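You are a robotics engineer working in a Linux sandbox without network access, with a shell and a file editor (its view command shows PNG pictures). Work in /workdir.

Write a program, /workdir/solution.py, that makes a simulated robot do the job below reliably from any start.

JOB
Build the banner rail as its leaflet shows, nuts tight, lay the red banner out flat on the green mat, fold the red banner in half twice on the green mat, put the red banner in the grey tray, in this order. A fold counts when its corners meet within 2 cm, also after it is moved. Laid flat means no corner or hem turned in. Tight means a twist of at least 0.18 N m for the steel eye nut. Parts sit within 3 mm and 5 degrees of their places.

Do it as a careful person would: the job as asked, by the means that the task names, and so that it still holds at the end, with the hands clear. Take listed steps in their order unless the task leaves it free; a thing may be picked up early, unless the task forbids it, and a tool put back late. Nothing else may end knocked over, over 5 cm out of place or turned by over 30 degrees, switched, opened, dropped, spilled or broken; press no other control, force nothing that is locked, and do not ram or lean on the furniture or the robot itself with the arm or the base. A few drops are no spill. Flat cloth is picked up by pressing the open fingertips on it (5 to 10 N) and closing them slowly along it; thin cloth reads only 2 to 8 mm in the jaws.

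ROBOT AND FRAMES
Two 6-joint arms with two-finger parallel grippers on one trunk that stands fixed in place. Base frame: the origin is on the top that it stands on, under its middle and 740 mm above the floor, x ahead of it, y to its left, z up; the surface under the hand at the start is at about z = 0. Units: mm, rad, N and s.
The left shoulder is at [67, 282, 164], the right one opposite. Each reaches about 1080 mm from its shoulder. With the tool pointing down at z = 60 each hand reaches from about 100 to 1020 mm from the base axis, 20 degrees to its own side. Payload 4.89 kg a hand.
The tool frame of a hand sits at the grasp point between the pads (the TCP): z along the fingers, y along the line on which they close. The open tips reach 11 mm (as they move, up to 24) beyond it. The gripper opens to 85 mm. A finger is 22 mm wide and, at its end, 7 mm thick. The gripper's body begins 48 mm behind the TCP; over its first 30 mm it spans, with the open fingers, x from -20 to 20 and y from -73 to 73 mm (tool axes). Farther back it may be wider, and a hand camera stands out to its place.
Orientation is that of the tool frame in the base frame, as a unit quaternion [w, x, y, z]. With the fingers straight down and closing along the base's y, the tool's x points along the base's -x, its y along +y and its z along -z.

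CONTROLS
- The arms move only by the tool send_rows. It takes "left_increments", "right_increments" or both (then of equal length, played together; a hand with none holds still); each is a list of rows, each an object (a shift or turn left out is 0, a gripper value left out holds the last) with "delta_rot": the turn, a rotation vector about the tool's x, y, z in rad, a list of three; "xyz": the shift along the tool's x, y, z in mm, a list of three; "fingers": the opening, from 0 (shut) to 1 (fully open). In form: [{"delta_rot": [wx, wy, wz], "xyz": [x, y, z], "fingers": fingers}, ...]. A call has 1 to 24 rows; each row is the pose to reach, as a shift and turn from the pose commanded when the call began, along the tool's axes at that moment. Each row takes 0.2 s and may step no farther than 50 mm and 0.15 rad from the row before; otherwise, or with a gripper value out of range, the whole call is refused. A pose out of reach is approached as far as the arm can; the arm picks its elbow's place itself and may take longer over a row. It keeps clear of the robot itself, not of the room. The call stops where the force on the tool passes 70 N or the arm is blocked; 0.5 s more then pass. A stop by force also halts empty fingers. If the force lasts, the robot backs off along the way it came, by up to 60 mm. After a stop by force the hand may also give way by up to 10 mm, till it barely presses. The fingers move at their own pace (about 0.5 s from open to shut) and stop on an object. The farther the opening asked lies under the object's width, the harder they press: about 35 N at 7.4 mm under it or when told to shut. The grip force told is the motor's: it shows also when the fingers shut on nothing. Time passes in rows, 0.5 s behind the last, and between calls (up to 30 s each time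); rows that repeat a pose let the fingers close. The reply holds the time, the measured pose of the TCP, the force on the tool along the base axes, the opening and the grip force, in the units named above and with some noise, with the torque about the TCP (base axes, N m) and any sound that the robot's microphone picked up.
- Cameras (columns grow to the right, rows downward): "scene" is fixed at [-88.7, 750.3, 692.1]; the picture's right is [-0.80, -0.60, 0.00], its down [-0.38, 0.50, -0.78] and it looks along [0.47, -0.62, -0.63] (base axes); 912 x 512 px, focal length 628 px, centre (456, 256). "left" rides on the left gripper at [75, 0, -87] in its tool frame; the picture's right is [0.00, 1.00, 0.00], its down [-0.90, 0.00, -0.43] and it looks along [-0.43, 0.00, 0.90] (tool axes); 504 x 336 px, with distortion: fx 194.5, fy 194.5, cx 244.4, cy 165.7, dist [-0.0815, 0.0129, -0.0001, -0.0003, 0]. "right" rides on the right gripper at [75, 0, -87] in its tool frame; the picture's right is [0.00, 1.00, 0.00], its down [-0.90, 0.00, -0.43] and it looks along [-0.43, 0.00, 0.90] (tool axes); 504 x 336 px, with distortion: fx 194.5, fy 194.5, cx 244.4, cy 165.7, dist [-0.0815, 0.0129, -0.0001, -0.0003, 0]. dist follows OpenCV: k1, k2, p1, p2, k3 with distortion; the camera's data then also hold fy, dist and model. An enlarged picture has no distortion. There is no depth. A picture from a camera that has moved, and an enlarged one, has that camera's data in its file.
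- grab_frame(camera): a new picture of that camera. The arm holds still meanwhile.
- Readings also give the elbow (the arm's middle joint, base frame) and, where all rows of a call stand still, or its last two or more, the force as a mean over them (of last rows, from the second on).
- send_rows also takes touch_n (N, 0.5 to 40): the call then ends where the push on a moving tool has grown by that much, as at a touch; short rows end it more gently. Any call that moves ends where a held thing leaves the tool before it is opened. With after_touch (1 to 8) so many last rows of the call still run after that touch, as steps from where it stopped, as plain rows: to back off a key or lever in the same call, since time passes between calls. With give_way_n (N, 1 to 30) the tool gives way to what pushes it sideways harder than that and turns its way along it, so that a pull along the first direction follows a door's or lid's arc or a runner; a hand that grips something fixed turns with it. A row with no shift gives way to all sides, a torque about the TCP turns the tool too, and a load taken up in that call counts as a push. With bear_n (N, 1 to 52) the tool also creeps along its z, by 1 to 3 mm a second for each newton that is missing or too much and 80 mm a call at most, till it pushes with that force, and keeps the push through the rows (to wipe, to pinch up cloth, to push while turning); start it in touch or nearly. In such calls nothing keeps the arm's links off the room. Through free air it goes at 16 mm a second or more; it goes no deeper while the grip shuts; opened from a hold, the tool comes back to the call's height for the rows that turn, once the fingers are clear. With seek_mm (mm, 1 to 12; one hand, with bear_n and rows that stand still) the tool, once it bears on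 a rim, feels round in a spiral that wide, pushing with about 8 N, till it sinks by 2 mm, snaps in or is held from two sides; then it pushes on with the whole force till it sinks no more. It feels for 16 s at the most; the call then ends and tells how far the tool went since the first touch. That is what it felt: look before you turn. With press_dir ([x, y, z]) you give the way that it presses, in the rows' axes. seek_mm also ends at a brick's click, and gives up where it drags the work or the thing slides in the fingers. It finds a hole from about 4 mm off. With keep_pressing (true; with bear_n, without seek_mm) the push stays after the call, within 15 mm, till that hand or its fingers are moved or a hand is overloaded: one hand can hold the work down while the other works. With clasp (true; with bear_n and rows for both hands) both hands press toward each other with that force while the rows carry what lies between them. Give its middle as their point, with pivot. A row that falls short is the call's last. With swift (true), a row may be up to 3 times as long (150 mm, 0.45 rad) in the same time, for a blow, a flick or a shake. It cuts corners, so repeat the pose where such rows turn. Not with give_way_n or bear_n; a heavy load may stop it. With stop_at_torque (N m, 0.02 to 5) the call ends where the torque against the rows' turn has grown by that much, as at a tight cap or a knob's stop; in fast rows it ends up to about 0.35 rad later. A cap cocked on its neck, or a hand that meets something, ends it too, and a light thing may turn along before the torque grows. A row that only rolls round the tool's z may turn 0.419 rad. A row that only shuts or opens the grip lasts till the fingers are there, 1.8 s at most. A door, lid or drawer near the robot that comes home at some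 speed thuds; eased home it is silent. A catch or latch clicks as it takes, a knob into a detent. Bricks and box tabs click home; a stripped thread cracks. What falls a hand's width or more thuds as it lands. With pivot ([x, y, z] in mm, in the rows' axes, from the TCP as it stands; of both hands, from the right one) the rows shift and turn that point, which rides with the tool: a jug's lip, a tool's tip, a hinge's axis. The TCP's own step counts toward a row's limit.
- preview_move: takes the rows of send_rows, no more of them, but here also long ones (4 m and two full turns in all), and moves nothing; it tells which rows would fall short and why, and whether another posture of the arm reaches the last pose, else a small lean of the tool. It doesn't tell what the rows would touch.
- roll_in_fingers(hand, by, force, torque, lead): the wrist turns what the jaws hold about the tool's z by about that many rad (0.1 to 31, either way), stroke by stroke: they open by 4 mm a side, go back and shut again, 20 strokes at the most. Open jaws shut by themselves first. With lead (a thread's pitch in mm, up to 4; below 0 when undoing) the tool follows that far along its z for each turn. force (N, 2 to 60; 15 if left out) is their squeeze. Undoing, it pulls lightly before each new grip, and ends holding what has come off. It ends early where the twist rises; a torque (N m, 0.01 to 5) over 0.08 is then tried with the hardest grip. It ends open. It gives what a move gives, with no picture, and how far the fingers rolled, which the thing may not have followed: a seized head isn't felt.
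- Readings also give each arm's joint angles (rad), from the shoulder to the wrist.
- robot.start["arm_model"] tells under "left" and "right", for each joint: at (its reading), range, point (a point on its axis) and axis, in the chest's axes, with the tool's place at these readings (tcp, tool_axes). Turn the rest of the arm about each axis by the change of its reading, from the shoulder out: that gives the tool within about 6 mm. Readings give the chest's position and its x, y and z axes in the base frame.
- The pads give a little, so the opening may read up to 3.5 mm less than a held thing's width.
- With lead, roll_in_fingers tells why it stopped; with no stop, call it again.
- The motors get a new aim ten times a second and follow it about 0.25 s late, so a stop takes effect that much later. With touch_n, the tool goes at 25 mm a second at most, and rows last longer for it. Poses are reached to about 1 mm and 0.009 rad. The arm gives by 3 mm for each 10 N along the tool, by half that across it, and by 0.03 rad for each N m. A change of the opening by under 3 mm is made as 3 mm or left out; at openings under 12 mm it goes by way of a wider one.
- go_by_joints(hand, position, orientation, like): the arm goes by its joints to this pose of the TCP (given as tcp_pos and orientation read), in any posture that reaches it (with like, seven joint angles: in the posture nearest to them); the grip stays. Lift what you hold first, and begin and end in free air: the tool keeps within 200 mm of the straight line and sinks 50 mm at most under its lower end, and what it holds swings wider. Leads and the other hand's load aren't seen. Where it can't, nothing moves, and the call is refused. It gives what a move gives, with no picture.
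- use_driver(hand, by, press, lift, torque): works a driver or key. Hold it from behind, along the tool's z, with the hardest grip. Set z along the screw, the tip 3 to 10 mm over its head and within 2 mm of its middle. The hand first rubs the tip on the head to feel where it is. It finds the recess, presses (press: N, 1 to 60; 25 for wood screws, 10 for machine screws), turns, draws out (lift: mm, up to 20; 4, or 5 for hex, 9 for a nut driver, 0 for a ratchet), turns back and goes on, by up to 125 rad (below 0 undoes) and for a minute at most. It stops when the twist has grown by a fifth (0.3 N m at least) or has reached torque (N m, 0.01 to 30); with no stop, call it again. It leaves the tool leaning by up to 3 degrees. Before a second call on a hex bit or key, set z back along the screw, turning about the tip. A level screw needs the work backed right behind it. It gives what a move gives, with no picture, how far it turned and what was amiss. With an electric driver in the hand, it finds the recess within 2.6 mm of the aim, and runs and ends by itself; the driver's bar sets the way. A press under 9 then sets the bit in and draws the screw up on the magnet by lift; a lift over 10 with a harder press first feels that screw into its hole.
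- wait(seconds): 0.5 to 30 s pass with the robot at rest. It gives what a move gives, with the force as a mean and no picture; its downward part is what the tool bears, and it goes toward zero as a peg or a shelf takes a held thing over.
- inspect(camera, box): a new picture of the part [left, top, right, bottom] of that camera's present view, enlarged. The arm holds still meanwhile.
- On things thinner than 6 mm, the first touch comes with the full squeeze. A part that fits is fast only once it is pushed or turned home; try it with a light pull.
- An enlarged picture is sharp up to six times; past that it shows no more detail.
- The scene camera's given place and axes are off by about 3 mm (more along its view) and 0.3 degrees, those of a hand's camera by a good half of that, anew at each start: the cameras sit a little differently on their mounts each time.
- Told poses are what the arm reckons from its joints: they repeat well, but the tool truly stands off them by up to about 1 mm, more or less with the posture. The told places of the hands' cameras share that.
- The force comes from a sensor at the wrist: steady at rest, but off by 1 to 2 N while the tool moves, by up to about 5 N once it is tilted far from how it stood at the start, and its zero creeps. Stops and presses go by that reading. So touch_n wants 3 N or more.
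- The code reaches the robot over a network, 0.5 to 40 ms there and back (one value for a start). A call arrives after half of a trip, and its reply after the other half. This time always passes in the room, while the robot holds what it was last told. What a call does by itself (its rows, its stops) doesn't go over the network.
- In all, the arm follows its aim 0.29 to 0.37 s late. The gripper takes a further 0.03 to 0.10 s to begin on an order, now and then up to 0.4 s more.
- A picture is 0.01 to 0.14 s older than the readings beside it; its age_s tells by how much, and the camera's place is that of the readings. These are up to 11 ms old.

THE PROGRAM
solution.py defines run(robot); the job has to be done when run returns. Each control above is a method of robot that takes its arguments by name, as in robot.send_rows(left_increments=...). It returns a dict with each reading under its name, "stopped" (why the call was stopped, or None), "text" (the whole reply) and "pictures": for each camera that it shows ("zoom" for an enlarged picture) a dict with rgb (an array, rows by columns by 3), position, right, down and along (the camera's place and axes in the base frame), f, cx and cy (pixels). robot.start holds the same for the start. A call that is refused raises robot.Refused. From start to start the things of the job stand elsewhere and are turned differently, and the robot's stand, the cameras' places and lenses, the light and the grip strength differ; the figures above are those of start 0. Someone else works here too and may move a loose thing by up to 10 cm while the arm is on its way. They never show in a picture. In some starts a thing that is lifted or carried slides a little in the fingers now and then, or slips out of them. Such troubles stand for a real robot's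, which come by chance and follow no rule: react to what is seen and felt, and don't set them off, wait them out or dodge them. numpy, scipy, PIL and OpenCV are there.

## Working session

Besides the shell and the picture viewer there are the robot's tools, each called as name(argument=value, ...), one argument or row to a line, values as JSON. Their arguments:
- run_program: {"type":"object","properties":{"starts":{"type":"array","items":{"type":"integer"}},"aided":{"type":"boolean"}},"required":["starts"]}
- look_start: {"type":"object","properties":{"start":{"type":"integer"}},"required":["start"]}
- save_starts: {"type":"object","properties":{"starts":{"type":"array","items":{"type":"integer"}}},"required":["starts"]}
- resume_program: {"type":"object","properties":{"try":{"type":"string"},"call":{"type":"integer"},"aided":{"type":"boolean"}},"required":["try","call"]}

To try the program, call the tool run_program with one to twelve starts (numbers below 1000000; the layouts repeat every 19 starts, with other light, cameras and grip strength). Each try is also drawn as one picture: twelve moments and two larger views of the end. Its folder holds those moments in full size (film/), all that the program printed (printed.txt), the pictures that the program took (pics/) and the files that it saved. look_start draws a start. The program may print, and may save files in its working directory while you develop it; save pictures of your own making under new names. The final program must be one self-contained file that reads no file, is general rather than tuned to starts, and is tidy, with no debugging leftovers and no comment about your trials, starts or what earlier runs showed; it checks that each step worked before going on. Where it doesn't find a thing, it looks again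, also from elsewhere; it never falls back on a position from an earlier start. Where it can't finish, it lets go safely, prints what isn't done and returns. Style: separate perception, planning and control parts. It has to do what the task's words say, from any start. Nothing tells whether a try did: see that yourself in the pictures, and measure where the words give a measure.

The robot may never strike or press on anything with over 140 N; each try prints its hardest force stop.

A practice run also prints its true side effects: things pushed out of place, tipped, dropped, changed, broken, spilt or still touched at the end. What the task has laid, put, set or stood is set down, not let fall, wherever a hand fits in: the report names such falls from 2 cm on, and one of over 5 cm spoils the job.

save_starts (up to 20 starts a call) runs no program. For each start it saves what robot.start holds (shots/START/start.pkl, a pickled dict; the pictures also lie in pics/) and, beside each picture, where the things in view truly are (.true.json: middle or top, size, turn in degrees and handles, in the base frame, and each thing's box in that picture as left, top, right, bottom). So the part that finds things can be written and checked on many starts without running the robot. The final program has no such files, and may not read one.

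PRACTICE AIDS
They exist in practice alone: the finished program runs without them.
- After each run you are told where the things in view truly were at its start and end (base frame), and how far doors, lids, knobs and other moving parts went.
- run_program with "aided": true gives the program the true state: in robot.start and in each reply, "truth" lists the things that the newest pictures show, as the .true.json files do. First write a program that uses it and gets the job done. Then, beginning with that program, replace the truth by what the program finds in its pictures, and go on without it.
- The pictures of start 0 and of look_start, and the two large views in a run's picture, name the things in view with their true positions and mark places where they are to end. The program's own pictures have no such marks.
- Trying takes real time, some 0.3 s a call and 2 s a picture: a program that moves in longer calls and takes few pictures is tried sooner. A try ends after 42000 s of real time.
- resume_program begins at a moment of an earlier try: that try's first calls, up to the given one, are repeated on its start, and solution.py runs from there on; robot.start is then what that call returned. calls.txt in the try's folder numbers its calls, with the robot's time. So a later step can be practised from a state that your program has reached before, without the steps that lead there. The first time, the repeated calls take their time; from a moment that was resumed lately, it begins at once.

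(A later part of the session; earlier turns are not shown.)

```bash
cd /workdir && wc -l src/*.py && cat src/70_cloth.py
```

```text
   121 src/10_geometry.py
   232 src/20_vision.py
    98 src/22_shapes.py
   155 src/24_find.py
   229 src/30_banner.py
   119 src/40_grasps.py
   436 src/45_pinches.py
   142 src/50_arms.py
   101 src/52_eyes.py
   445 src/60_rail.py
   572 src/70_cloth.py
    32 src/80_run.py
  2682 total

# ======================================================================================
# Control: handling cloth
# ======================================================================================

SURVEY_HALF = vec(200, 340)
LOOKOUTS = ((400, -480), (250, -100), (480, 100))


class Fingers:
    """Looks at the banner, pinches it up, carries it, lets it go and slides it."""

    def __init__(self, arms, eyes, scene):
        self.arms, self.eyes, self.scene = arms, eyes, scene

    def standby(self, hand):
        return at_height(on_mat(self.scene.mat, 30, SIDE[hand] * 440), 280), tool(ahead_of(self.scene.mat))

    def look_over(self, xy, height=370.0):
        """Takes the right hand high above a place, and the left one out of its way."""
        arms, mat = self.arms, self.scene.mat
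        away = xy - ARM_BASE["right"]
        xy = ARM_BASE["right"] + unit(away) * np.clip(norm(away), 290, 750)
        if arms.position("left")[1] < xy[1] + 120 or norm(arms.position("left") - arms.position("right")) < 300:
            aside = aloft("right", at_height(on_mat(mat, -60, -190), 230), ahead_of(mat))
            arms.travel({"left": self.standby("left"), "right": aside}, 140, opening=44)
        arms.travel({"left": self.standby("left"), "right": (at_height(xy, height), tool(ahead_of(mat)))}, 140, opening=44)

    def survey(self):
        """The banner as the right hand sees it from above."""
        mat = self.scene.mat
        self.look_over(on_mat(mat, -20, 0))
        cloth = find_cloth(self.eyes.area("right", mat.xy, SURVEY_HALF), mat, mat.xy, SURVEY_HALF)
        if cloth and not cloth.cut_off:
            return cloth
        for lookout in (None,) + LOOKOUTS:
            if lookout:
                self.look_over(vec(*lookout))
            cloth = find_cloth(self.eyes.whole("right"), mat, mat.xy, vec(400, 700), 2.5)
            if cloth:
                self.look_over(vec(cloth.centre[0] + 30, min(cloth.centre[1], mat.xy[1] + 120)))
                return find_cloth(self.eyes.area("right", cloth.centre, 290), mat, cloth.centre, 290) or cloth
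        raise Failed("the banner is not to be seen")

    def find_raised_corner(self, sheet):
        """The index of a corner that stands up, or None. Seen from outside, such a corner seems cut short."""
        self.arms.travel({hand: self.standby(hand) for hand in HANDS}, 140, opening=44)
        gaps = []
        for index, corner in enumerate(sheet.corners):
            near = find_cloth(self.eyes.area(HANDS[index // 2], corner, 110), self.scene.mat, corner, 110)
            gaps.append(near.tip_near(corner).gap if near else 0.0)
        return int(np.argmax(gaps)) if max(gaps) > RAISED_GAP else None

    def tips(self, hand):
        position, axes = self.arms.aim[hand]
        return position + TIP_REACH * axes[:, 2]

    def holds(self, hand):
        return self.arms.width(hand) > 0.4

    def carry(self, stages, **options):
        """Follows stages with cloth in the hands that they name."""
        self.arms.follow(stages, **options)
        for hand in HANDS:
            goals = [stage[hand][0] for stage in stages if hand in stage]
            if goals and not self.holds(hand):
                raise Mishap(f"the banner slipped out of the {hand} hand")
            if goals:
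                self.arms.expect_at(hand, goals[-1], 15.0)

    def rise(self, hands, height, step=30):
        self.arms.follow([{hand: (self.arms.position(hand) + height * UP,) for hand in hands}], step=step)

    def come_over(self, touches, cloth, thickness):
        """Brings the hands over their spots and sees that the cloth, if one is given, lies where it lay."""
        over = {touch.hand: hovering(touch, 76)[:2] for touch in touches}
        idle = other(touches[0].hand)
        if idle not in over and not 0.4 < self.arms.width(idle) < 16:
            over[idle] = self.standby(idle)
        self.arms.travel(over, 130, opening=max(touches[0].opening, 20))
        if cloth:
            self.expect_unmoved(touches[-1], cloth, 1.5 * thickness)

    def come_down(self, touches, cloth, thickness):
        self.come_over(touches, cloth, thickness)
        self.arms.follow([{touch.hand: hovering(touch, thickness) for touch in touches}], step=30)

    def expect_unmoved(self, touch, cloth, slack):
        """Compares what a hand sees round its spot with the cloth as it was seen before."""
        near = find_cloth(self.eyes.area(touch.hand, touch.spot, 100), self.scene.mat, touch.spot, 100, 2.0)
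        if near:
            depths = cloth.depth(near.plan.xy[near.plan.seen])
            if np.mean(np.where(near.mask[near.plan.seen], depths < -slack, depths > slack)) < 0.06:
                return
        raise Mishap("the banner is no longer where it was seen")

    def press(self, strokes, force, gap):
        """Presses on the cloth, gap below the fingertips, and runs {hand: [(level shift, opening)]} on it."""
        tracks = {}
        for hand, stroke in strokes.items():
            position, axes = self.arms.aim[hand]
            tracks[hand] = [(position, axes, None)] * (3 + math.ceil(gap / 3)) + [
                (position + at_height(shift, 0), axes, opening) for shift, opening in stroke]
        self.arms.play(tracks, bear_n=force)

    def pinch(self, pinches, cloth, thickness):
        """Pinches the cloth up a little; puts it back and says so if a hand has nothing."""
        self.come_down(pinches, cloth, thickness)
        count = max(3, round(pinches[0].opening / 15))
        strokes = {pinch.hand: [(pinch.inward * share * pinch.drift * pinch.opening / 2, pinch.opening * (1 - share))
                                for share in [*np.arange(1, count + 1) / count, 1]] for pinch in pinches}
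        self.press(strokes, 7.0, thickness)
        self.rise(strokes, 25, 13)
        caught = all(map(self.holds, strokes))
        if not caught:
            self.rise(strokes, -20, 20)
            self.unpinch(pinches)
        return caught

    def unpinch(self, pinches, extra=0.0):
        """Sets the fingertips down and spreads the ridge between them, the outer one going further by extra."""
        self.press({pinch.hand: [(-pinch.inward * share * (pinch.drift * pinch.opening / 2 + extra), pinch.opening * share)
                                 for share in (1 / 3, 2 / 3, 1, 1)] for pinch in pinches}, 5.0, 6.0)
        self.rise([pinch.hand for pinch in pinches], 60)

    def draw_off(self, stage):
        """Eases the jaws and takes them off the cloth by way of a stage, which lays the held ridge down."""
        halfway = {hand: ((self.arms.aim[hand][0] + position) / 2, axes) for hand, (position, axes) in stage.items()}
        self.arms.follow([{hand: (None, None, 18) for hand in stage}, halfway,
                          {hand: (*pose, 38) for hand, pose in stage.items()}, {},
                          {hand: (position + 50 * UP,) for hand, (position, _) in stage.items()}], step=25)

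    def back_off(self, hand):
        """Eases the jaws and backs them straight off the cloth, which leaves the held ridge standing."""
        tips, axes = self.tips(hand), self.arms.aim[hand][1]
        self.arms.follow([{hand: (*in_reach(hand, tips + rise * UP - back * axes[:, 2], axes), opening), "rows": 2}
                          for rise, back, opening in ((3, 0, 16), (3, 45, 16), (45, 45, 38))])

    def slide(self, slides, cloth=None):
        """Presses on the banner and moves it over the mat."""
        self.come_down(slides, cloth, 6.0)
        count = int(np.clip(math.ceil(max(norm(slide.shift) for slide in slides) / 12), 2, 18))
        self.press({slide.hand: [(slide.shift * k / count, None) for k in range(1, count + 1)] for slide in slides}, 6.0, 6.0)
        self.rise([slide.hand for slide in slides], 40)

    def wipe(self, wipes, cloth):
        """Runs the shut fingertips just clear of the cloth, which tips over what stands up, and presses at the end."""
        self.come_over(wipes, cloth, 6.0)
        self.arms.follow([{wipe.hand: hovering(wipe._replace(spot=wipe.spot + share * wipe.shift), gap) for wipe in wipes}
                          for share, gap in ((0, 5), (0.24, 4.5), (0.44, 8), (0.76, 7), (1, 4))], step=25)
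        self.press({wipe.hand: [] for wipe in wipes}, 8.0, 4.0)
        self.arms.follow([{wipe.hand: (self.arms.position(wipe.hand) + height * UP, None, opening) for wipe in wipes}
                          for height, opening in ((20, 0), (50, 30))])

    def recover(self):
        """After a mishap: lays what is still held on the mat, and draws the hands up and out."""
        arms, mat = self.arms, self.scene.mat
        holding = [hand for hand in HANDS if 0.4 < arms.width(hand) < 16]
        if holding:
            spread = 130 if len(holding) > 1 else 190
            yaws = {hand: split_yaw(arms.aim[hand][1])[0] for hand in holding}
            lift = {hand: aloft(hand, at_height(self.tips(hand), max(self.tips(hand)[2], 110)), yaws[hand]) for hand in holding}
            over, down = ({hand: aloft(hand, at_height(on_mat(mat, 30, SIDE[hand] * spread), height), yaws[hand])
                           for hand in holding} for height in (110, 22))
            arms.follow([lift, over, down], step=40)
        arms.follow([{hand: (None, None, 44) for hand in HANDS}])
        for hand in HANDS:
            tips = self.tips(hand)
            away = tips[:2] - ARM_BASE[hand]
            clear = at_height(ARM_BASE[hand] + unit(away) * max(norm(away), 270), max(tips[2], 110))
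            arms.move(hand, *in_reach(hand, clear, arms.aim[hand][1]))


class Spreader:
    """Opens the banner.

    Hung from one corner it trails the opposite one. Laid by these two it shows a third, which has a
    long hem in common with the first; laid by that hem it opens. What is left is slid out.
    """

    def __init__(self, arms, eyes, scene, fingers):
        self.arms, self.eyes, self.scene, self.fingers = arms, eyes, scene, fingers
        self.misses, self.hem_lays, self.corner_lays, self.held_side = 0, 0, 0, 0.0
        self.pulled_side = self.bunch = None
        self.tried = []  # what was done to the open banner since it was last laid

    def improve(self, sheet):
        """Takes one step toward a flat banner."""
        if not (sheet.is_open() and self.smooth(sheet) or self.by_hem(sheet)):
            self.by_corners(sheet.cloth)

    def lay_down_corner(self, sheet):
        """Lays the flat banner anew by the hem on which a corner stands up; tells whether there was one."""
        index = self.fingers.find_raised_corner(sheet) if self.corner_lays < 3 else None
        if index is not None:
            self.corner_lays, self.held_side = self.corner_lays + 1, 1.0 if index in (1, 2) else -1.0
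            if not self.by_hem(sheet):
                self.by_corners(sheet.cloth)
        return index is not None

    def smooth(self, sheet):
        """Wipes the tips down, then pulls out slack and opens corners by turns; tells whether there is hope in it."""
        tried, index = self.tried, int(np.argmax(sheet.gaps))
        if "wipe" not in tried:
            for count, wipes in enumerate(corner_wipes(sheet, self.scene)):
                self.fingers.wipe(wipes, None if count else sheet.cloth)
            tried.append("wipe")
            return True
        if not sheet.lies_on(self.scene.mat, 8):
            slides = placing_slides(sheet, self.scene) if tried.count("place") < 3 else None
            if slides:
                tried.append("place")
                self.fingers.slide(slides, sheet.cloth)
            return bool(slides)
        wide = sheet.gaps[index] > 2.4 * EAR_GAP
        if sheet.gaps[index] >= EAR_GAP and (tried[-1] == "stretch" or wide and tried[-1] != "scrape"):
            moves = scrape_slides(sheet, index, self.scene) if tried.count("scrape") < 2 else None
            if moves:
                tried.append("scrape")
                self.fingers.slide(moves[0], sheet.cloth)
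                self.fingers.slide(moves[1])
                return True
            if wide:
                return False
        self.pulled_side, slides = stretch_slides(sheet, self.scene, self.pulled_side, 17 + 4 * tried.count("stretch"))
        if not slides or tried.count("stretch") >= 4:
            return False
        tried.append("stretch")
        self.fingers.slide(slides, sheet.cloth)
        return True

    def pinch(self, pinches, cloth, thickness):
        caught = self.fingers.pinch(pinches, cloth, thickness)
        self.misses = 0 if caught else self.misses + 1
        if not caught:
            raise Mishap("the fingers did not get the banner")

    def by_hem(self, sheet):
        """Lays the banner by the ends of a long hem; tells whether it had one worth taking."""
        cloth = sheet.cloth
        if self.misses > 1 or self.hem_lays >= (3 if cloth.area > 0.85 * BANNER_SIZE.prod() else 1):
            return False
        for a, b, side in sorted(long_hems(cloth, self.scene.mat), key=lambda hem: (2 * self.held_side + 1) * hem[2]):
            pinches = [leg_pinch(hand, cloth, tip, [leg_toward(tip, partner.xy, 0.9)], self.scene, 6 * self.misses)
                       for hand, tip, partner in (("left", a, b), ("right", b, a))]
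            if all(pinches) and (side != self.held_side or cloth.area > 0.9 * BANNER_SIZE.prod()):
                self.pinch(pinches, cloth, 7)
                self.hem_lays += 1
                self.lay_by_hem(pinches, side)
                return True
        return False

    def by_corners(self, cloth):
        """Hangs the banner from its likeliest corner, lays it by a diagonal and, if it can, goes on to a hem."""
        first, front = self.take_first_corner(cloth)
        self.hem_lays, self.held_side, self.bunch, self.tried = 0, 0.0, None, []
        self.draw_out(first, cloth.centre)
        second = self.take_opposite_corner()
        if second is None:
            self.bunch = self.fingers.tips("right")[:2]
            return self.let_go_of(first)
        self.lay([second, first], 1, 215, (-150, 120), 440, 0)
        self.fingers.unpinch([second], 20)
        third = self.take_next_corner(first, front)
        if third is None:
            return self.fingers.unpinch([first], 20)
        self.lay_by_hem([third, first], -1)

    def take_first_corner(self, cloth):
        """Returns the right hand's pinch and the face that it holds."""
        options = corner_pinches(cloth, self.scene, self.bunch)[:2]
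        if self.misses >= len(options):
            options += filter(lambda option: option[0], [(heap_pinch("right", cloth, self.scene), None)])
        if not options:
            return self.fetch_back(cloth)
< truncated lines 290-310 >
...-30, 270), (-240, 75))], step=45)

    def let_go_of(self, pinch):
        self.arms.follow([{"right": aloft("right", at_height(self.fingers.tips("right"), 18), pinch.yaw)},
                          {"right": (None, None, 44), "rows": 2}], step=30)

    def look_from_left(self, middle, half):
        mat = self.scene.mat
        self.arms.travel({"left": (at_height(on_mat(mat, -25, 120), 310), tool(ahead_of(mat)))}, 200, opening=44)
        if not self.fingers.holds("right"):
            raise Mishap("the banner slipped out of the right hand")
        return find_cloth(self.eyes.area("left", middle, half), mat, middle, half)

    def take_opposite_corner(self):
        """Pinches the trailing end with the left hand."""
        held = self.fingers.tips("right")
        for attempt in range(3):
            cloth = self.look_from_left(on_mat(self.scene.mat, 0, 110), vec(170, 230))
            tips = [tip for tip in (cloth.tips() if cloth else []) if norm(tip.xy - held[:2]) > 270]
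            if not tips:
                return None
            tip = max(tips, key=lambda tip: norm(tip.xy - held[:2]) + 12 * cornerness(tip))
            toward = unit(held[:2] - tip.xy)
            legs = sorted(tip.legs, key=lambda leg: -min(leg.length, 80) - 20 * leg.along @ toward)
            pinch = leg_pinch("left", cloth, tip, legs, self.scene, 6 * attempt)
            if pinch and self.fingers.pinch([pinch], cloth, 9):
                pinch.pull_along(toward)
                return pinch
        return None

    def take_next_corner(self, first, front):
        """Pinches, with the left hand, a corner on top that has a long hem in common with the right hand's."""
        mat, held = self.scene.mat, self.fingers.tips("right")[:2]
        for attempt in range(2):
            cloth = self.look_from_left(on_mat(mat, -10, 40), vec(190, 260))
            tips = [tip for tip in (cloth.tips() if cloth else []) if 330 < norm(tip.xy - held) < 445
                    and (held - tip.xy) @ direction(ahead_of(mat)) > 100 and leg_toward(tip, held, 0.85)]
            tip = max(tips, key=cornerness, default=None)
            if tip is None or cornerness(tip) < 0 or tip.front != front:
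                return None
            pinch = leg_pinch("left", cloth, tip, [leg_toward(tip, held, 0.85)], self.scene, 6 * attempt)
            if pinch and self.fingers.pinch([pinch], cloth, 7):
                first.slant = math.pi / 2 * round(first.slant / (math.pi / 2) + 0.5)
                return pinch
        return None

    def lay_by_hem(self, pinches, side):
        self.held_side, self.tried = side, []
        self.lay(pinches, side, 250, (-165, 140) if side > 0 else (185, -108), 375, 45)
        self.fingers.unpinch(pinches, 20)

    def abreast(self, pinches, ahead, left, gap, height):
        """A stage with both hands side by side over the mat."""
        spots = {hand: on_mat(self.scene.mat, ahead, left + SIDE[hand] * gap / 2) for hand in HANDS}
        return {pinch.hand: aloft(pinch.hand, at_height(spots[pinch.hand], height), pinch.yaw) for pinch in pinches}

    def tauten(self, stage_for, gap, longest):
        """Widens the gap between the hands until the cloth pulls; returns the gap."""
        arms, way = self.arms, at_height(self.scene.mat.basis[0], 0)
        slack = arms.force("right") - arms.force("left")
        while gap < longest:
            pull = (arms.force("right") - arms.force("left") - slack) @ way / 2
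            if pull > 0.9:
                return gap - min(10.0, 2 * pull)
            gap = min(longest, gap + (20 if pull < 0.4 else 10))
            self.fingers.carry([stage_for(gap), {}, {}])
        return gap

    def lay(self, pinches, way, depth, course, longest, left):
        """Lifts the banner by two pinches until it hangs by depth, and draws it over the mat as it comes down."""
        mat, (start, end) = self.scene.mat, course
        tips = {hand: self.fingers.tips(hand) for hand in HANDS}
        gap = min(longest, norm(tips["left"] - tips["right"]))
        changes = {pinch.hand: pinch.turn_to_partner(mat) for pinch in pinches}
        stages = []
        for share, height in ((0.3, 0.5 * depth), (0.65, 0.9 * depth), (1.0, depth + 45)):
            stages.append({})
            for pinch in pinches:
                goal = on_mat(mat, start, left + SIDE[pinch.hand] * gap / 2)
                xy = goal + (1 - share) * (tips[pinch.hand][:2] - goal)
                yaw = pinch.yaw - (1 - share) * changes[pinch.hand]
                stages[-1][pinch.hand] = aloft(pinch.hand, at_height(xy, height), yaw)
        self.fingers.carry(stages + [{"rows": 3}], step=45)
        gap = self.tauten(lambda gap: self.abreast(pinches, start, left, gap, depth + 45), gap, longest)
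        stages = [self.abreast(pinches, start + way * ahead, left, gap - 8 * (height < 50), height)
                  for ahead, height in descent(depth, abs(end - start))]
        last = {"rows": 2}
        for pinch in pinches:
            spot = on_mat(mat, end, left + SIDE[pinch.hand] * (gap / 2 - 20))
            axes = stance(pinch.hand, [spot, spot - pinch.inward * 42], pinch.yaw, pinch.opening, self.scene)
            axes = aloft(pinch.hand, at_height(spot, 0), pinch.yaw)[1] if axes is None else axes
            last[pinch.hand] = by_tips(at_height(spot, MAT_TOP + 7 + 11 * abs(axes[2, 0])), axes)
        self.fingers.carry(stages + [last], step=42)


class Folder:
    """Hangs the banner by its middle and lays it down halved, then turns its far half over onto the near one."""

    def __init__(self, arms, eyes, scene, fingers):
        self.arms, self.eyes, self.scene, self.fingers = arms, eyes, scene, fingers

    def fold(self, sheet, pinches):
        self.first_fold(sheet, pinches)
        self.second_fold(self.find_flap())

    def held_at(self, pinches, middle, height, tilt):
        """A stage with the held line across the mat and the hands leaning to the left by tilt."""
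        mat, line, stage = self.scene.mat, pinches[0].spot - pinches[1].spot, {}
        for pinch in pinches:
            spot = middle + direction(ahead_of(mat)) * SIDE[pinch.hand] * norm(line) / 2
            axes = leaned(turn(UP * wrap(ahead_of(mat) - heading(line))) @ pinch.axes, mat.angle, tilt)
            stage[pinch.hand] = in_reach(pinch.hand, at_height(spot, height), axes)
        return stage

    def first_fold(self, sheet, pinches):
        """Ends with the fold between the arms, and its far end still in the left hand."""
        mat, fingers = self.scene.mat, self.fingers
        if not fingers.pinch(pinches, sheet.cloth, 6):
            raise Mishap("the fingers did not get the banner")
        start, end = fold_course(sheet, mat)
        fingers.carry([{pinch.hand: (self.arms.aim[pinch.hand][0] + 100 * UP,) for pinch in pinches},
                       self.held_at(pinches, start, HALF_HANG + 24, 0.3), {"rows": 7}], step=30)
        fingers.carry([self.held_at(pinches, start + (end - start) * run / FOLD_RUN, height, tilt)
                       for run, height, tilt in FOLD_DESCENT], step=30)
        fingers.draw_off({"right": self.held_at(pinches, end + 35 * mat.basis[0], 28, 0.6)["right"]})

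    def find_flap(self):
        """Looks at the halved banner and sees that its loose hems lie on one another."""
        mat, held = self.scene.mat, self.fingers.tips("left")
        middle = held[:2] - 128 * direction(ahead_of(mat)) - 100 * mat.basis[0]
        self.arms.travel({"right": aloft("right", at_height(middle - 70 * mat.basis[0], 270), ahead_of(mat))}, 85, opening=85)
        cloth = find_cloth(self.eyes.area("right", middle, vec(185, 160)), mat, middle, vec(185, 160))
        sheet = cloth and Sheet(cloth, mat)
        flap = sheet and Flap(sheet.corners[3], sheet.corners[2], held)
        if not (flap and sheet.has_even_hems() and norm(flap.places["left"] - (HALF_HANG, FOLD_INSET)) < 20):
            raise Mishap("the first fold is not even")
        return flap

    def second_fold(self, flap):
        """Ends with all four corners at the near right, and the first fold at the left."""
        arms, fingers = self.arms, self.fingers
        position, axes = flap.clamping()
        arms.travel({"right": (position - 80 * axes[:, 2], axes)}, 140, opening=85)
        fingers.carry(flap.raising(), step=30)
        self.clamp(position)
        fingers.carry(flap.standing(), step=25)
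        fingers.carry(flap.laying(self.find_near_corner(flap)), step=25)
        position, axes = arms.aim["right"]
        fingers.draw_off({"right": (position + 32 * flap.inward + 25 * UP, axes)})
        fingers.back_off("left")

    def clamp(self, position):
        self.arms.follow([{"right": (position,)}] + [{"right": (None, None, opening)} for opening in (65, 45, 28, 12, 0, 0)], step=25)
        if self.arms.width("right") < 1.7:
            self.fingers.back_off("right")
            raise Mishap("the right hand did not get both layers")

    def find_near_corner(self, flap):
        """Where the corner that stays on the mat has been dragged to."""
        former = flap.near_corner()
        cloth = find_cloth(self.eyes.area("right", former, 85), self.scene.mat, former, 85)
        corner = cloth and cloth.tip_at(np.argmax(cloth.outline @ (flap.inward - flap.along)[:2])).xy
        if corner is None or norm(corner - former) > 40:
            raise Mishap("the banner did not stay on its place")
        return corner


class Stower:
    """Hangs the folded banner by its four corners and lays it down along the tray."""

    def __init__(self, arms, eyes, scene, fingers):
        self.arms, self.eyes, self.scene, self.fingers = arms, eyes, scene, fingers

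    def find_tray(self):
        scene = self.scene
        for guess in [scene.tray or beside(scene.mat)] + [Box(xy, ahead_of(scene.mat), TRAY_SIZE) for xy in LOOKOUTS]:
            self.fingers.look_over(guess.xy + (40, 0), 340)
            scene.tray = find_tray(self.eyes.whole("right"), guess, vec(240, 200))
            if scene.tray:
                return
        raise Failed("the grey tray was not found")

    def approach(self, sheet):
        """Finds the tray, brings both hands over the packet and sees that it has not been moved; returns it."""
        self.find_tray()
        packet = Packet(sheet)
        wide, (position, axes) = packet.arching(85), packet.entering()[0]
        self.arms.travel({"left": hovering(wide, 76)[:2], "right": (position - 130 * axes[:, 2], axes)}, 130, opening=85)
        self.fingers.expect_unmoved(wide, sheet.cloth, 14)
        return packet

    def stow(self, packet):
        arms, fingers, scene = self.arms, self.fingers, self.scene
        self.raise_fold(packet)
        self.clamp(packet)
        arms.travel({"left": fingers.standby("left")}, 140, opening=44)
        fingers.carry(packet.lifting(), step=30)
        arms.travel(packet.over(scene.tray, -60, 275, 1.4), 275, 40, 0.145)
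        scene.tray = find_tray(self.eyes.whole("right"), scene.tray, 120) or scene.tray
        fingers.carry(packet.laying(scene.tray), step=25)
        tips, axes, out = fingers.tips("right"), arms.aim["right"][1], at_height(scene.tray.basis[0], 0)
        arms.follow([{"right": (*by_tips(tips + out * run + UP * rise, axes), opening), "rows": 2}
                     for run, rise, opening in ((0, 0, 16), (14, 14, 20), (28, 45, 20), (28, 90, 38))], step=25)

    def raise_fold(self, packet):
        """Lowers both hands, and humps the packet up with the left one."""
        arms, wide = self.arms, packet.arching(85)
        arms.follow([{"left": hovering(wide, 8.4), "right": (*packet.entering()[0], packet.OPENING)}, {}], step=25)
        self.fingers.press({"left": []}, 7.0, 9.0)
        sunk = arms.aim["left"][0] - hovering(wide, 0)[0]
        openings = (85, 78, 70, 61, 52, 42, 42, 42, 42)
        poses = [hovering(packet.arching(opening), 0) for opening in openings[1:]]
        arms.play({"left": [(position + sunk, axes, opening) for (position, axes, _), opening in zip(poses, openings)]})

    def clamp(self, packet):
        arms = self.arms
        arms.follow([{"right": pose} for pose in packet.entering()[1:]], step=8)
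        arms.follow(packet.clamping())
        position = arms.aim["left"][0]
        arms.follow([{"left": (position + 8 * UP, None, 56)}, {"left": (position + 90 * UP,)}], step=30)
        if arms.width("right") < 3.75:
            position, axes = packet.knife(*packet.CLAMPED, 2)
            arms.follow([{"right": (position, axes, packet.OPENING), "rows": 3}, {"right": (position - 70 * axes[:, 2],)}], step=25)
            raise Mishap("the right hand did not get all four layers")

    def survey(self):
        """The banner in the tray, or None if it is not seen there."""
        tray = self.scene.tray
        self.fingers.look_over(tray.xy + (50, 0), 300)
        view = self.eyes.area("right", tray.xy, 200)
        tray = self.scene.tray = find_tray(view, tray, 60) or tray
        cloth = find_cloth(view, Box(tray.xy, tray.angle, TRAY_SIZE - 24), tray.xy, 200, z=TRAY_FLOOR + 5)
        return cloth if cloth and not cloth.cut_off else None


class BannerJob:
    """Looks at the banner again and again, and does what its state calls for."""

    def __init__(self, arms, eyes, scene):
        self.scene, self.fingers = scene, Fingers(arms, eyes, scene)
        self.spreader = Spreader(arms, eyes, scene, self.fingers)
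        self.folder = Folder(arms, eyes, scene, self.fingers)
        self.stower = Stower(arms, eyes, scene, self.fingers)
        self.folded = False  # both folds went as planned, and no hand has touched the banner since

    def do(self):
        for _ in range(60):
            try:
                if self.step():
                    return
            except Mishap as mishap:
                print("trying again:", mishap)
                self.fingers.recover()
        raise Failed("the banner did not get into the tray" if self.folded else "the banner did not come flat and folded")

    def step(self):
        """Tells whether the banner lies folded in the tray afterwards."""
        mat = self.scene.mat
        sheet = Sheet(self.fingers.survey(), mat)
        if self.folded and sheet.is_quartered() and sheet.lies_on(mat, 15):
            packet = self.stower.approach(sheet)
            self.folded = False
            self.stower.stow(packet)
            return self.is_stowed()
        self.folded = False
        pinches = sheet.is_flat() and sheet.lies_on(mat, 8) and self.spreader.tried and fold_pinches(sheet, self.scene)
        if not pinches:
            self.spreader.improve(sheet)
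        elif not self.spreader.lay_down_corner(sheet):
            self.folder.fold(sheet, pinches)
            self.folded = True
        return False

    def is_stowed(self):
        cloth = self.stower.survey()
        sheet = cloth and Sheet(cloth, self.scene.tray)
        return bool(sheet) and sheet.is_neat_packet() and sheet.lies_on(self.scene.tray, 0)
```

```bash
cd /workdir && cat src/45_pinches.py
```

```text
# ======================================================================================
# Planning: where to pinch the banner and how to bring it down
# ======================================================================================

TIP_REACH = finger_reach(0)
NEAREST_REACH = 195.0
SIDE = {"left": 1.0, "right": -1.0}


class Pinch:
    """Where open jaws are set on the cloth; inward runs from the outer finger to the inner one.

    As the jaws close, the hand moves inward by drift times half the opening: with 1 the inner finger
    stays put. The cloth that is to be pulled taut leaves the jaws at the angle slant from inward.
    """

    def __init__(self, hand, spot, inward, yaw, axes, opening, drift):
        self.hand, self.spot, self.inward, self.yaw, self.axes = hand, np.asarray(spot, float), inward, yaw, axes
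        self.opening, self.drift, self.slant = opening, drift, 0.0

    def pull_along(self, way):
        self.slant = wrap(heading(way) - heading(self.inward))

    def turn_to_partner(self, mat):
        """Turns so that the pull runs along the mat toward the other hand; returns the angle turned by."""
        change = wrap(ahead_of(mat) - self.slant) - self.yaw
        self.yaw, self.inward = self.yaw + change, direction(heading(self.inward) + change)
        return change


def on_mat(mat, ahead, left):
    return mat.point(left, -ahead)


def ahead_of(mat):
    return mat.angle - math.pi / 2


def by_tips(tips, axes):
    """The pose at which the shut fingertips are at this point."""
    return tips - TIP_REACH * axes[:, 2], axes


def in_reach(hand, tips, axes):
    """A pose in the air; near its own base the hand has to lean away from it."""
    away = heading(tips[:2] - ARM_BASE[hand])
    for lean in np.arange(0, 0.9, 0.02):
        pose = by_tips(tips, leaned(axes, away, lean))
        if norm((pose[0] - WRIST_TO_TCP * pose[1][:, 2])[:2] - ARM_BASE[hand]) > 278:
            break
    return pose


def aloft(hand, tips, yaw):
    return in_reach(hand, tips, tool(yaw))


def hovering(touch, gap):
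    """The pose and opening with which the fingertips stand this far above the mat, on their way to a spot."""
    back = finger_reach(touch.opening) + (gap + 11 * abs(touch.axes[2, 0])) / -touch.axes[2, 2]
    return at_height(touch.spot, MAT_TOP) - back * touch.axes[:, 2], touch.axes, touch.opening


def stance(hand, spots, yaw, opening, scene, lean=0.0):
    """Axes with which both fingertips can stand on each spot, leaning as little off lean as can be; or None."""
    for change in (0, 0.12, -0.12, 0.24, -0.24, 0.36, -0.36, 0.48, -0.48, 0.6, -0.6):
        poses = [by_tips(at_height(spot, MAT_TOP), tool(yaw, lean + change)) for spot in spots]
        if all(reach_margin(hand, *pose) > 4 and norm(pose[0][:2] - ARM_BASE[hand]) > NEAREST_REACH
               and scene.hand_room(*pose, opening) > 8 and abs(wrist_roll(hand, *pose)) < 2.9 for pose in poses):
            return poses[0][1]
    return None


def pinch_at(hand, spot, inward, scene, opening=44.0, drift=1.0):
    """A pinch whose inner finger is the one that normally faces the other hand, or None if out of reach."""
    for way in heading(inward) + vec(0, 0.13, -0.13, 0.26, -0.26):
        yaw = way + SIDE[hand] * math.pi / 2
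        axes = stance(hand, [spot, spot + direction(way) * drift * opening / 2], yaw, opening, scene)
        if axes is not None:
            facing = arm_heading(hand, at_height(spot, 0), axes)
            return Pinch(hand, spot, direction(way), facing + wrap(yaw - facing), axes, opening, drift)
    return None


def leg_pinch(hand, cloth, tip, legs, scene, further=0.0):
    """A pinch that closes along a hem beside a tip, on the first of these legs that is in reach."""
    for leg in legs:
        spot = tip.xy + leg.along * (40 + further + np.clip(1.4 * tip.gap - 20, 0, 25)) + leg.normal * 10
        depth = np.mean(cloth.depth([spot + leg.along * step for step in (-10, 0, 26)]))
        pinch = pinch_at(hand, spot + leg.normal * np.clip(10 - depth, -6, 8), leg.along, scene)
        if pinch:
            return pinch
    return None


def corner_pinches(cloth, scene, bunch=None):
    """Pinches for the right hand, each with the face that it holds; the likeliest right-handed corner first.

    Tips near the bunch, a place where a pinch took several layers, come last.
    """
    options = []
    for tip in cloth.tips():
        pinch = leg_pinch("right", cloth, tip, [leg for leg in tip.legs[::-1] if leg.length > 0], scene)
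        if pinch:
            pinch.pull_along(tip.inward)
            jut = min(norm(tip.xy - cloth.centre), 170)
            bunched = bunch is not None and norm(pinch.spot - bunch) < 100
            options.append((cornerness(tip) + jut / 25 + 2 * cloth.handedness(tip) - 10 * bunched, pinch, tip.front))
    return [option[1:] for option in sorted(options, key=lambda option: -option[0])]


def heap_pinch(hand, cloth, scene):
    """A wide pinch as near to the middle of the cloth as is in reach, or None."""
    depths = np.where(cloth.mask, cloth.depths, 0)
    while depths.max() > 8:
        spot = cloth.plan.xy[np.unravel_index(depths.argmax(), depths.shape)]
        for angle in (1.6, 0.8, 2.4, 0.0, 3.1):
            pinch = pinch_at(hand, spot, direction(angle), scene, 70.0, 0.0)
            if pinch:
                return pinch
        depths[np.linalg.norm(cloth.plan.xy - spot, axis=-1) < 35] = 0
    return None


def leg_toward(tip, point, agreement):
    """The straight edge of a tip that runs toward a point, or None."""
    leg = max(tip.legs, key=lambda leg: leg.along @ (point - tip.xy))
    return leg if leg.length >= 54 and leg.along @ unit(point - tip.xy) > agreement else None


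def long_hems(cloth, mat):
    """Pairs of corners, left and right, with a long hem between them, each with the side it lies on (1: far)."""
    corners, hems = [tip for tip in cloth.tips() if cornerness(tip) > 0.8], []
    for a in corners:
        for b in corners:
            span = b.xy - a.xy
            if -span @ mat.basis[0] > 0.6 * norm(span) and -40 < norm(span) - BANNER_SIZE[0] < 25:
                legs = leg_toward(a, b.xy, 0.93), leg_toward(b, a.xy, 0.93)
                if all(legs) and legs[0].normal @ legs[1].normal > 0:
                    hems.append((a, b, -np.sign(legs[0].normal @ across(span))))
    return hems


def descent(depth, run):
    """How far on and how high the fingertips go to draw out cloth that hangs by depth, its hem trailing at once."""
    return [(0.0, depth + 14), (18.0, depth - 4), (50.0, depth - 24), (run - 22, 28.0)]


# ======================================================================================
# Planning: the two folds
# ======================================================================================

FOLD_OPENING, FOLD_INSET = 50.0, 10.0
FOLD_SPARE = 2.5  # left over in the upper layer, which the second fold draws back
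HALF_HANG = 200.0  # from the fingertips down to the hems, with the banner held by its middle
FOLD_RUN = 310.0
# How far on, how high and how tilted the hands go. The hems touch down gently, so that one slips under the other.
FOLD_DESCENT = ((0, HALF_HANG + 12, 0.35), (50, HALF_HANG - 1, 0.35), (95, HALF_HANG - 19, 0.35),
                (FOLD_RUN - 22, 28, 0.6), (FOLD_RUN, 12, 0.6))
SLANTS = [30.0, 20.0, 0.0]


def fold_pinches(sheet, scene):
    """Pinches at both ends of the line that halves the long sides, closing across it; None if out of reach."""
    far, near = (sheet.corners[0] + sheet.corners[3]) / 2, (sheet.corners[1] + sheet.corners[2]) / 2
    pinches, ahead = [], unit(far - near)
    for hand, spot in zip(HANDS, (far - FOLD_INSET * ahead + FOLD_SPARE * across(ahead), near + FOLD_INSET * ahead)):
        axes = stance(hand, [spot], heading(ahead), FOLD_OPENING, scene, 0.1 * SIDE[hand])
        if axes is None:
            return None
        pinches.append(Pinch(hand, spot, across(ahead), heading(ahead), axes, FOLD_OPENING, 0.0))
    return pinches


def fold_course(sheet, mat):
    """Where the hanging banner's middle starts and ends: clear of the right arm's base, and between the arms.

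    The weave makes hanging cloth lean to one side of its face, so it is drawn along a little aslant.
    """
    slant = 1 if sheet.front else -1
    for left in np.arange(np.clip(mat.local(vec(mat.xy[0], 20))[0], 30, 200), 205, 5):
        start, end = on_mat(mat, -SLANTS[0] * slant - SLANTS[2], left - FOLD_RUN), on_mat(mat, SLANTS[1] * slant, left)
        if norm(start - BANNER_SIZE[1] / 2 * direction(ahead_of(mat)) - ARM_BASE["right"]) > 180:
            break
    return start, end


def no_flatter_than(axes, lean):
    """The axes, raised until the hand leans by no more than this."""
    return leaned(axes, heading(axes[:2, 2]), max(0.0, math.acos(np.clip(-axes[2, 2], -1, 1)) - lean))


class Flap:
    """The far half of the halved banner, whose end of the first fold the left hand still holds.

    It turns about a hinge through the banner's middle. With the hinge aslant, through the loose corners, its
    edge slopes up for the right hand to clamp. Places are given along that edge from the corners, and inward.
    """

    CLAMPED = (57.0, 25.0)
    EAR_RISE, BULGE, OVERLAP = 3.0, 15.0, 4.5

    def __init__(self, far, near, held):
        self.origin, self.half = at_height(far, BANNER_TOP), norm(near - far) / 2
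        self.inward = at_height(unit(near - far), 0)
        self.along = np.cross(self.inward, UP)
        self.places = {"left": vec(self.along @ (held - self.origin), self.inward @ (held - self.origin)),
                       "right": vec(*self.CLAMPED)}

    def turned(self, slant, angle):
        return turn(-angle * (math.cos(slant) * self.along + math.sin(slant) * self.inward))

    def point(self, place, slant, angle):
        middle = self.half * (self.along + self.inward)
        return self.origin + middle + self.turned(slant, angle) @ (place[0] * self.along + place[1] * self.inward - middle)

    def left(self, slant, angle, rise, lean, slack=0.0):
        axes = no_flatter_than(self.turned(slant, angle) @ np.column_stack([self.inward, -UP, -self.along]), lean)
        return in_reach("left", self.point(self.places["left"] - (slack, 0), slant, angle) + rise * UP, axes)

    def right(self, slant, angle, rise, bulge=0.0):
        axes = self.turned(slant, min(angle, 0.55 * angle + 0.7, 2.27)) @ np.column_stack([-self.along, UP, self.inward])
        return in_reach("right", self.point(self.places["right"], slant, angle) + rise * UP - bulge * axes[:, 1], axes)

    def raising(self):
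        """Stages in which the left hand stands the corner up."""
        return [{"left": self.left(math.pi / 4, angle, self.EAR_RISE, lean)} for angle, lean in ((0.5, 0.7), (1.05, 0.8), (math.pi / 2, 0.8))]

    def clamping(self):
        return self.right(math.pi / 4, math.pi / 2, self.EAR_RISE, self.BULGE)

    def standing(self):
        """Stages in which both hands stand the whole half up."""
        return [{"left": self.left(slant, math.pi / 2, rise, lean, 6), "right": self.right(slant, math.pi / 2, rise, 12 * slant)}
                for slant, rise, lean in ((0.52, 6, 0.95), (0.26, 4, 1.0), (0, 4, 1.0))]

    def near_corner(self):
        return (self.origin + 2 * self.half * self.inward)[:2]

    def laying(self, corner):
        """Stages in which both hands lay the half over onto the near corner; on the way down it may sag."""
        drift = at_height(corner - self.near_corner(), 0) + self.OVERLAP * (self.inward - self.along)
        stages = []
        for angle, rise, lean, share in ((1.96, -4, 0.95, 0.3), (2.36, -12, 0.85, 0.6), (2.75, -8, 0.7, 0.9), (math.pi, 9, 0.6, 1)):
            left, right = self.left(0, angle, rise + 4 * (angle > 3), lean, 6 - 4 * (angle > 3)), self.right(0, angle, rise)
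            stages.append({"left": (left[0] + 0.6 * share * drift, left[1]), "right": (right[0] + share * drift, right[1])})
        return stages


# ======================================================================================
# Planning: taking the folded banner
# ======================================================================================

class Packet:
    """The quartered banner. Places are given along its right side from the four corners, and inward.

    The left jaws push the second fold up. The right hand's lower finger goes in beneath it, runs back
    under all four layers like a paper knife, and clamps them at the corners.
    """

    LEAN, SLANT, OPENING = 0.85, 0.95, 44.0
    CLAMPED, PINNED = (24.0, 23.0), (77.0, 92.0)
    HANG = 200.0

    def __init__(self, sheet):
        self.origin, side = sheet.corners[2], sheet.corners[3] - sheet.corners[2]
        self.length, self.along, self.inward = norm(side), unit(side), across(unit(side))

    def point(self, along, inward):
        return self.origin + along * self.along + inward * self.inward

    def arching(self, opening):
        """The left jaws astride the second fold; the finger on the cloth stays put and bears the load."""
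        axes = leaned(tool(heading(self.inward)), heading(self.inward), 0.3)
        return Pinch("left", self.point(self.length - self.PINNED[0] + opening / 2, self.PINNED[1]), -self.along,
                     heading(self.inward), leaned(axes, heading(self.along), 1.2 / (opening + 7)), opening, 1.0)

    def knife(self, along, inward, gap=0.8, opening=OPENING):
        """The right hand's pose with the tip of its lower finger a gap above a place."""
        way = heading(self.along) - self.SLANT
        axes = leaned(tool(way + math.pi / 2), way, self.LEAN)
        tip = at_height(self.point(along, inward), MAT_TOP + 7 * math.sin(self.LEAN) + gap)
        return tip + opening / 2 * axes[:, 1] - finger_reach(opening) * axes[:, 2], axes

    def entering(self):
        """The knife's poses from beyond the fold to the corners."""
        return [self.knife(*place) for place in (
            (self.length + 20, 13), (self.length - 50, 15), (self.length - 85, self.CLAMPED[1]), self.CLAMPED)]

    def clamping(self):
        """Stages in which the jaws close toward the lower finger; the arm, being slower, is sent ahead."""
        openings = (self.OPENING, 34, 24, 14, 0, 0, 0)
        poses = [self.knife(*self.CLAMPED, 0.8, max(opening, 5)) for opening in openings[1:]]
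        return [{"right": (position + 4 * axes[:, 1], axes, opening)} for (position, axes), opening in zip(poses, openings)]

    def hanging(self, tips, way, pitch):
        """A stage in which the packet leaves the jaws against a way, sloping down by pitch."""
        down = -at_height(way, 0) * math.cos(pitch) - UP * math.sin(pitch)
        side, cos, sin = at_height(across(way), 0), math.cos(self.SLANT), math.sin(self.SLANT)
        return {"right": in_reach("right", tips, np.column_stack(
            [-sin * side - cos * down, np.cross(side, down), sin * down - cos * side]))}

    def lifting(self):
        return [self.hanging(at_height(self.point(self.CLAMPED[0] + along, self.CLAMPED[1] + inward), height), -self.inward, pitch)
                for along, inward, height, pitch in ((0, 10, 60, 1.0), (10, 45, 130, 1.25), (25, 105, 200, 1.45), (40, 170, 275, 1.57))]

    def over(self, tray, along, height, pitch):
        return self.hanging(at_height(tray.point(along, -40), height), tray.basis[0], pitch)

    def laying(self, tray):
        """Stages that draw the packet along the tray as it comes down."""
        course = [(0, self.HANG + 55)] * 2 + descent(self.HANG, 215) + [(217, 26)]
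        return [self.over(tray, run - 112, height, 1.22) for run, height in course]


# ======================================================================================
# Planning: sliding the open banner over the mat
# ======================================================================================

# Fingertips that press on the cloth at spot and move by shift.
Slide = namedtuple("Slide", "hand spot shift axes opening")


def slide_between(hands, start, end, scene, opening=30.0):
    """A slide for the first of these hands that reaches both places, or None."""
    for hand in hands:
        for yaw in ahead_of(scene.mat) - SIDE[hand] * vec(0, 1.57, 0.8, -0.8, -1.57):
            axes = stance(hand, [start, end], yaw, opening, scene)
            if axes is not None:
                return Slide(hand, start, end - start, axes, opening)
    return None


def wrists_apart(one, another):
    """Whether two hands that slide together keep clear of each other."""
    return all(norm(at_height(one.spot - another.spot + share * (one.shift - another.shift), 0)
                    - (WRIST_TO_TCP + TIP_REACH) * (one.axes[:, 2] - another.axes[:, 2])) > 195 for share in (0, 1))


def slide_pair(hands, moves, scene, opening=30.0):
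    """Slides for two hands, each with its start and end, or None if they cannot be made together."""
    slides = [slide_between([hand], *move, scene, opening) for hand, move in zip(hands, moves)]
    return slides if all(slides) and wrists_apart(*slides) else None


def edge_slides(hands, spot, edge, move_at, scene):
    """Slides at the spot and, on a long edge, at another one further along it; or None."""
    if norm(edge) < BANNER_SIZE.mean():
        slide = slide_between(hands, *move_at(spot), scene)
        return slide and [slide]
    pairs = (slide_pair(hands, [move_at(spot), move_at(spot + share * edge)], scene) for share in (0.83, 0.75, 0.67, 0.6, 0.53))
    return next(filter(None, pairs), None)


def swung(points, centre, shift, angle):
    return centre + shift + (points - centre) @ turn(UP * angle)[:2, :2].T


def scrape_slides(sheet, index, scene):
    """Slides that take a corner which is turned under out past the mat's edge, and others that bring it back.

    The turned piece drops behind the edge and catches there. Where room is short, the next corner lags behind.
    """
    corner, ear, steps = sheet.corners[index], 1.41 * sheet.gaps[index], np.arange(200, 0, -4.0)
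    hands = HANDS if index < 2 else HANDS[::-1]
    for behind, beside, lag in ((index ^ 1, 3 - index, 0), (3 - index, index ^ 1, 0), (index ^ 1, 3 - index, 0.5),
                                (index ^ 1, 3 - index, 1)):
        out, edge = unit(corner - sheet.corners[behind]), sheet.corners[beside] - corner
        past = scene.mat.outside(corner + steps[:, None] * out)
        for step in steps[(past > ear + 8) & (past < ear + 22)]:
            motion = corner, step * out, -lag * step * (out @ across(edge)) / norm(edge) ** 2
            if scene.ground_room(swung(corner + np.linspace(0, 1, 12)[:, None] * edge, *motion)).min() > -4:
                moves = [edge_slides(hands, corner - out * (ear + 30) + unit(edge) * 40, edge,
                                     lambda spot: (spot, swung(spot, *motion)), scene),
                         edge_slides(hands, sheet.corners[behind] + out * 45 + unit(edge) * 35, edge,
                                     lambda spot: (swung(spot, *motion), spot - 5 * out), scene)]
                if all(moves):
                    return moves
    return None


def placing_slides(sheet, scene):
    """Slides that draw the banner by a long side square onto the mat, or None."""
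    left, back = scene.mat.local(sheet.corners.mean(0))
    goals = [on_mat(scene.mat, i * BANNER_SIZE[1] / 2 + np.clip(-back, -8, 8), np.clip(left, 0, 40) + j * BANNER_SIZE[0] / 2)
             for i, j in ((1, 1), (-1, 1), (-1, -1), (1, -1))]
    for insets in sorted(((a, b) for a in range(25, 130, 25) for b in range(25, 130, 25)), key=sum):
        moves = [[corners[k] + (inset + 0.7 * sheet.gaps[k]) * unit(corners[3 - k] - corners[k])
                  + (25 + 0.7 * sheet.gaps[k]) * unit(corners[k ^ 1] - corners[k]) for corners in (sheet.corners, goals)]
                 for k, inset in zip((0, 3) if back > 0 else (1, 2), insets)]
        slides = slide_pair(HANDS, moves, scene)
        if slides:
            return slides
    return None


def corner_wipes(sheet, scene):
    """For each pair of corners, left and right, the wipes out over their tips that are in reach."""
    pairs = []
    for pair in ((0, 3), (1, 2)):
        wipes = []
        for hand, index in zip(HANDS, pair):
            corner, tip = sheet.corners[index], sheet.tips[index]
            out = unit(unit(corner - sheet.corners[index - 1]) + unit(corner - sheet.corners[index - 3]))
            end = (tip.xy if tip.gap and norm(tip.xy - corner) < 14 else corner) + 4 * out
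            shift = out * np.clip(3.2 * sheet.gaps[index], 50, 115)
            axes = stance(hand, [end - shift, end], heading(-out), 0.0, scene)
            if axes is not None:
                wipes.append(Slide(hand, end - shift, shift, axes, 0.0))
        pairs.append(wipes)
    return [wipes for wipes in pairs if wipes]


def stretch_slides(sheet, scene, avoid, margin):
    """The side to pull, and slides for both hands that draw it out from the opposite one and keep all on the mat."""
    options = []
    for side in range(4):
        a, b, c, d = np.roll(sheet.corners, 1 - side, 0)
        along, (length, depth) = unit(c - d), np.roll(BANNER_SIZE, side)
        out = -across(along)
        for pull in range(6, 140, 12):
            ends = [(c + d) / 2 + out * (pull + depth) + along * way * length / 2 for way in (-1, 1)]
            overhang = scene.mat.outside(ends + [c + out * pull, d + out * pull]).max()
            cost = (abs(norm(c - d) - length) + sheet.dents[side - 2] + 3 * max(0.0, overhang + 6) + 0.1 * pull
                    + 10 * (side % 2) + 15 * (side == avoid))
            moves = []
            for corner, end, way, gap in zip((a, b), ends, (-1, 1), np.roll(sheet.gaps, 1 - side)):
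                inset = -(margin + 0.7 * gap) * (way * along + out)
                moves.append((corner + inset, end + inset + 2 * way * along))
            options.append((cost, side, sorted(moves, key=lambda move: -move[0] @ (0.5, 1))))
    for _, side, moves in sorted(options, key=lambda option: option[0])[:20]:
        slides = slide_pair(HANDS, moves, scene, 14.0)
        if slides:
            return side, slides
    return None, None
```

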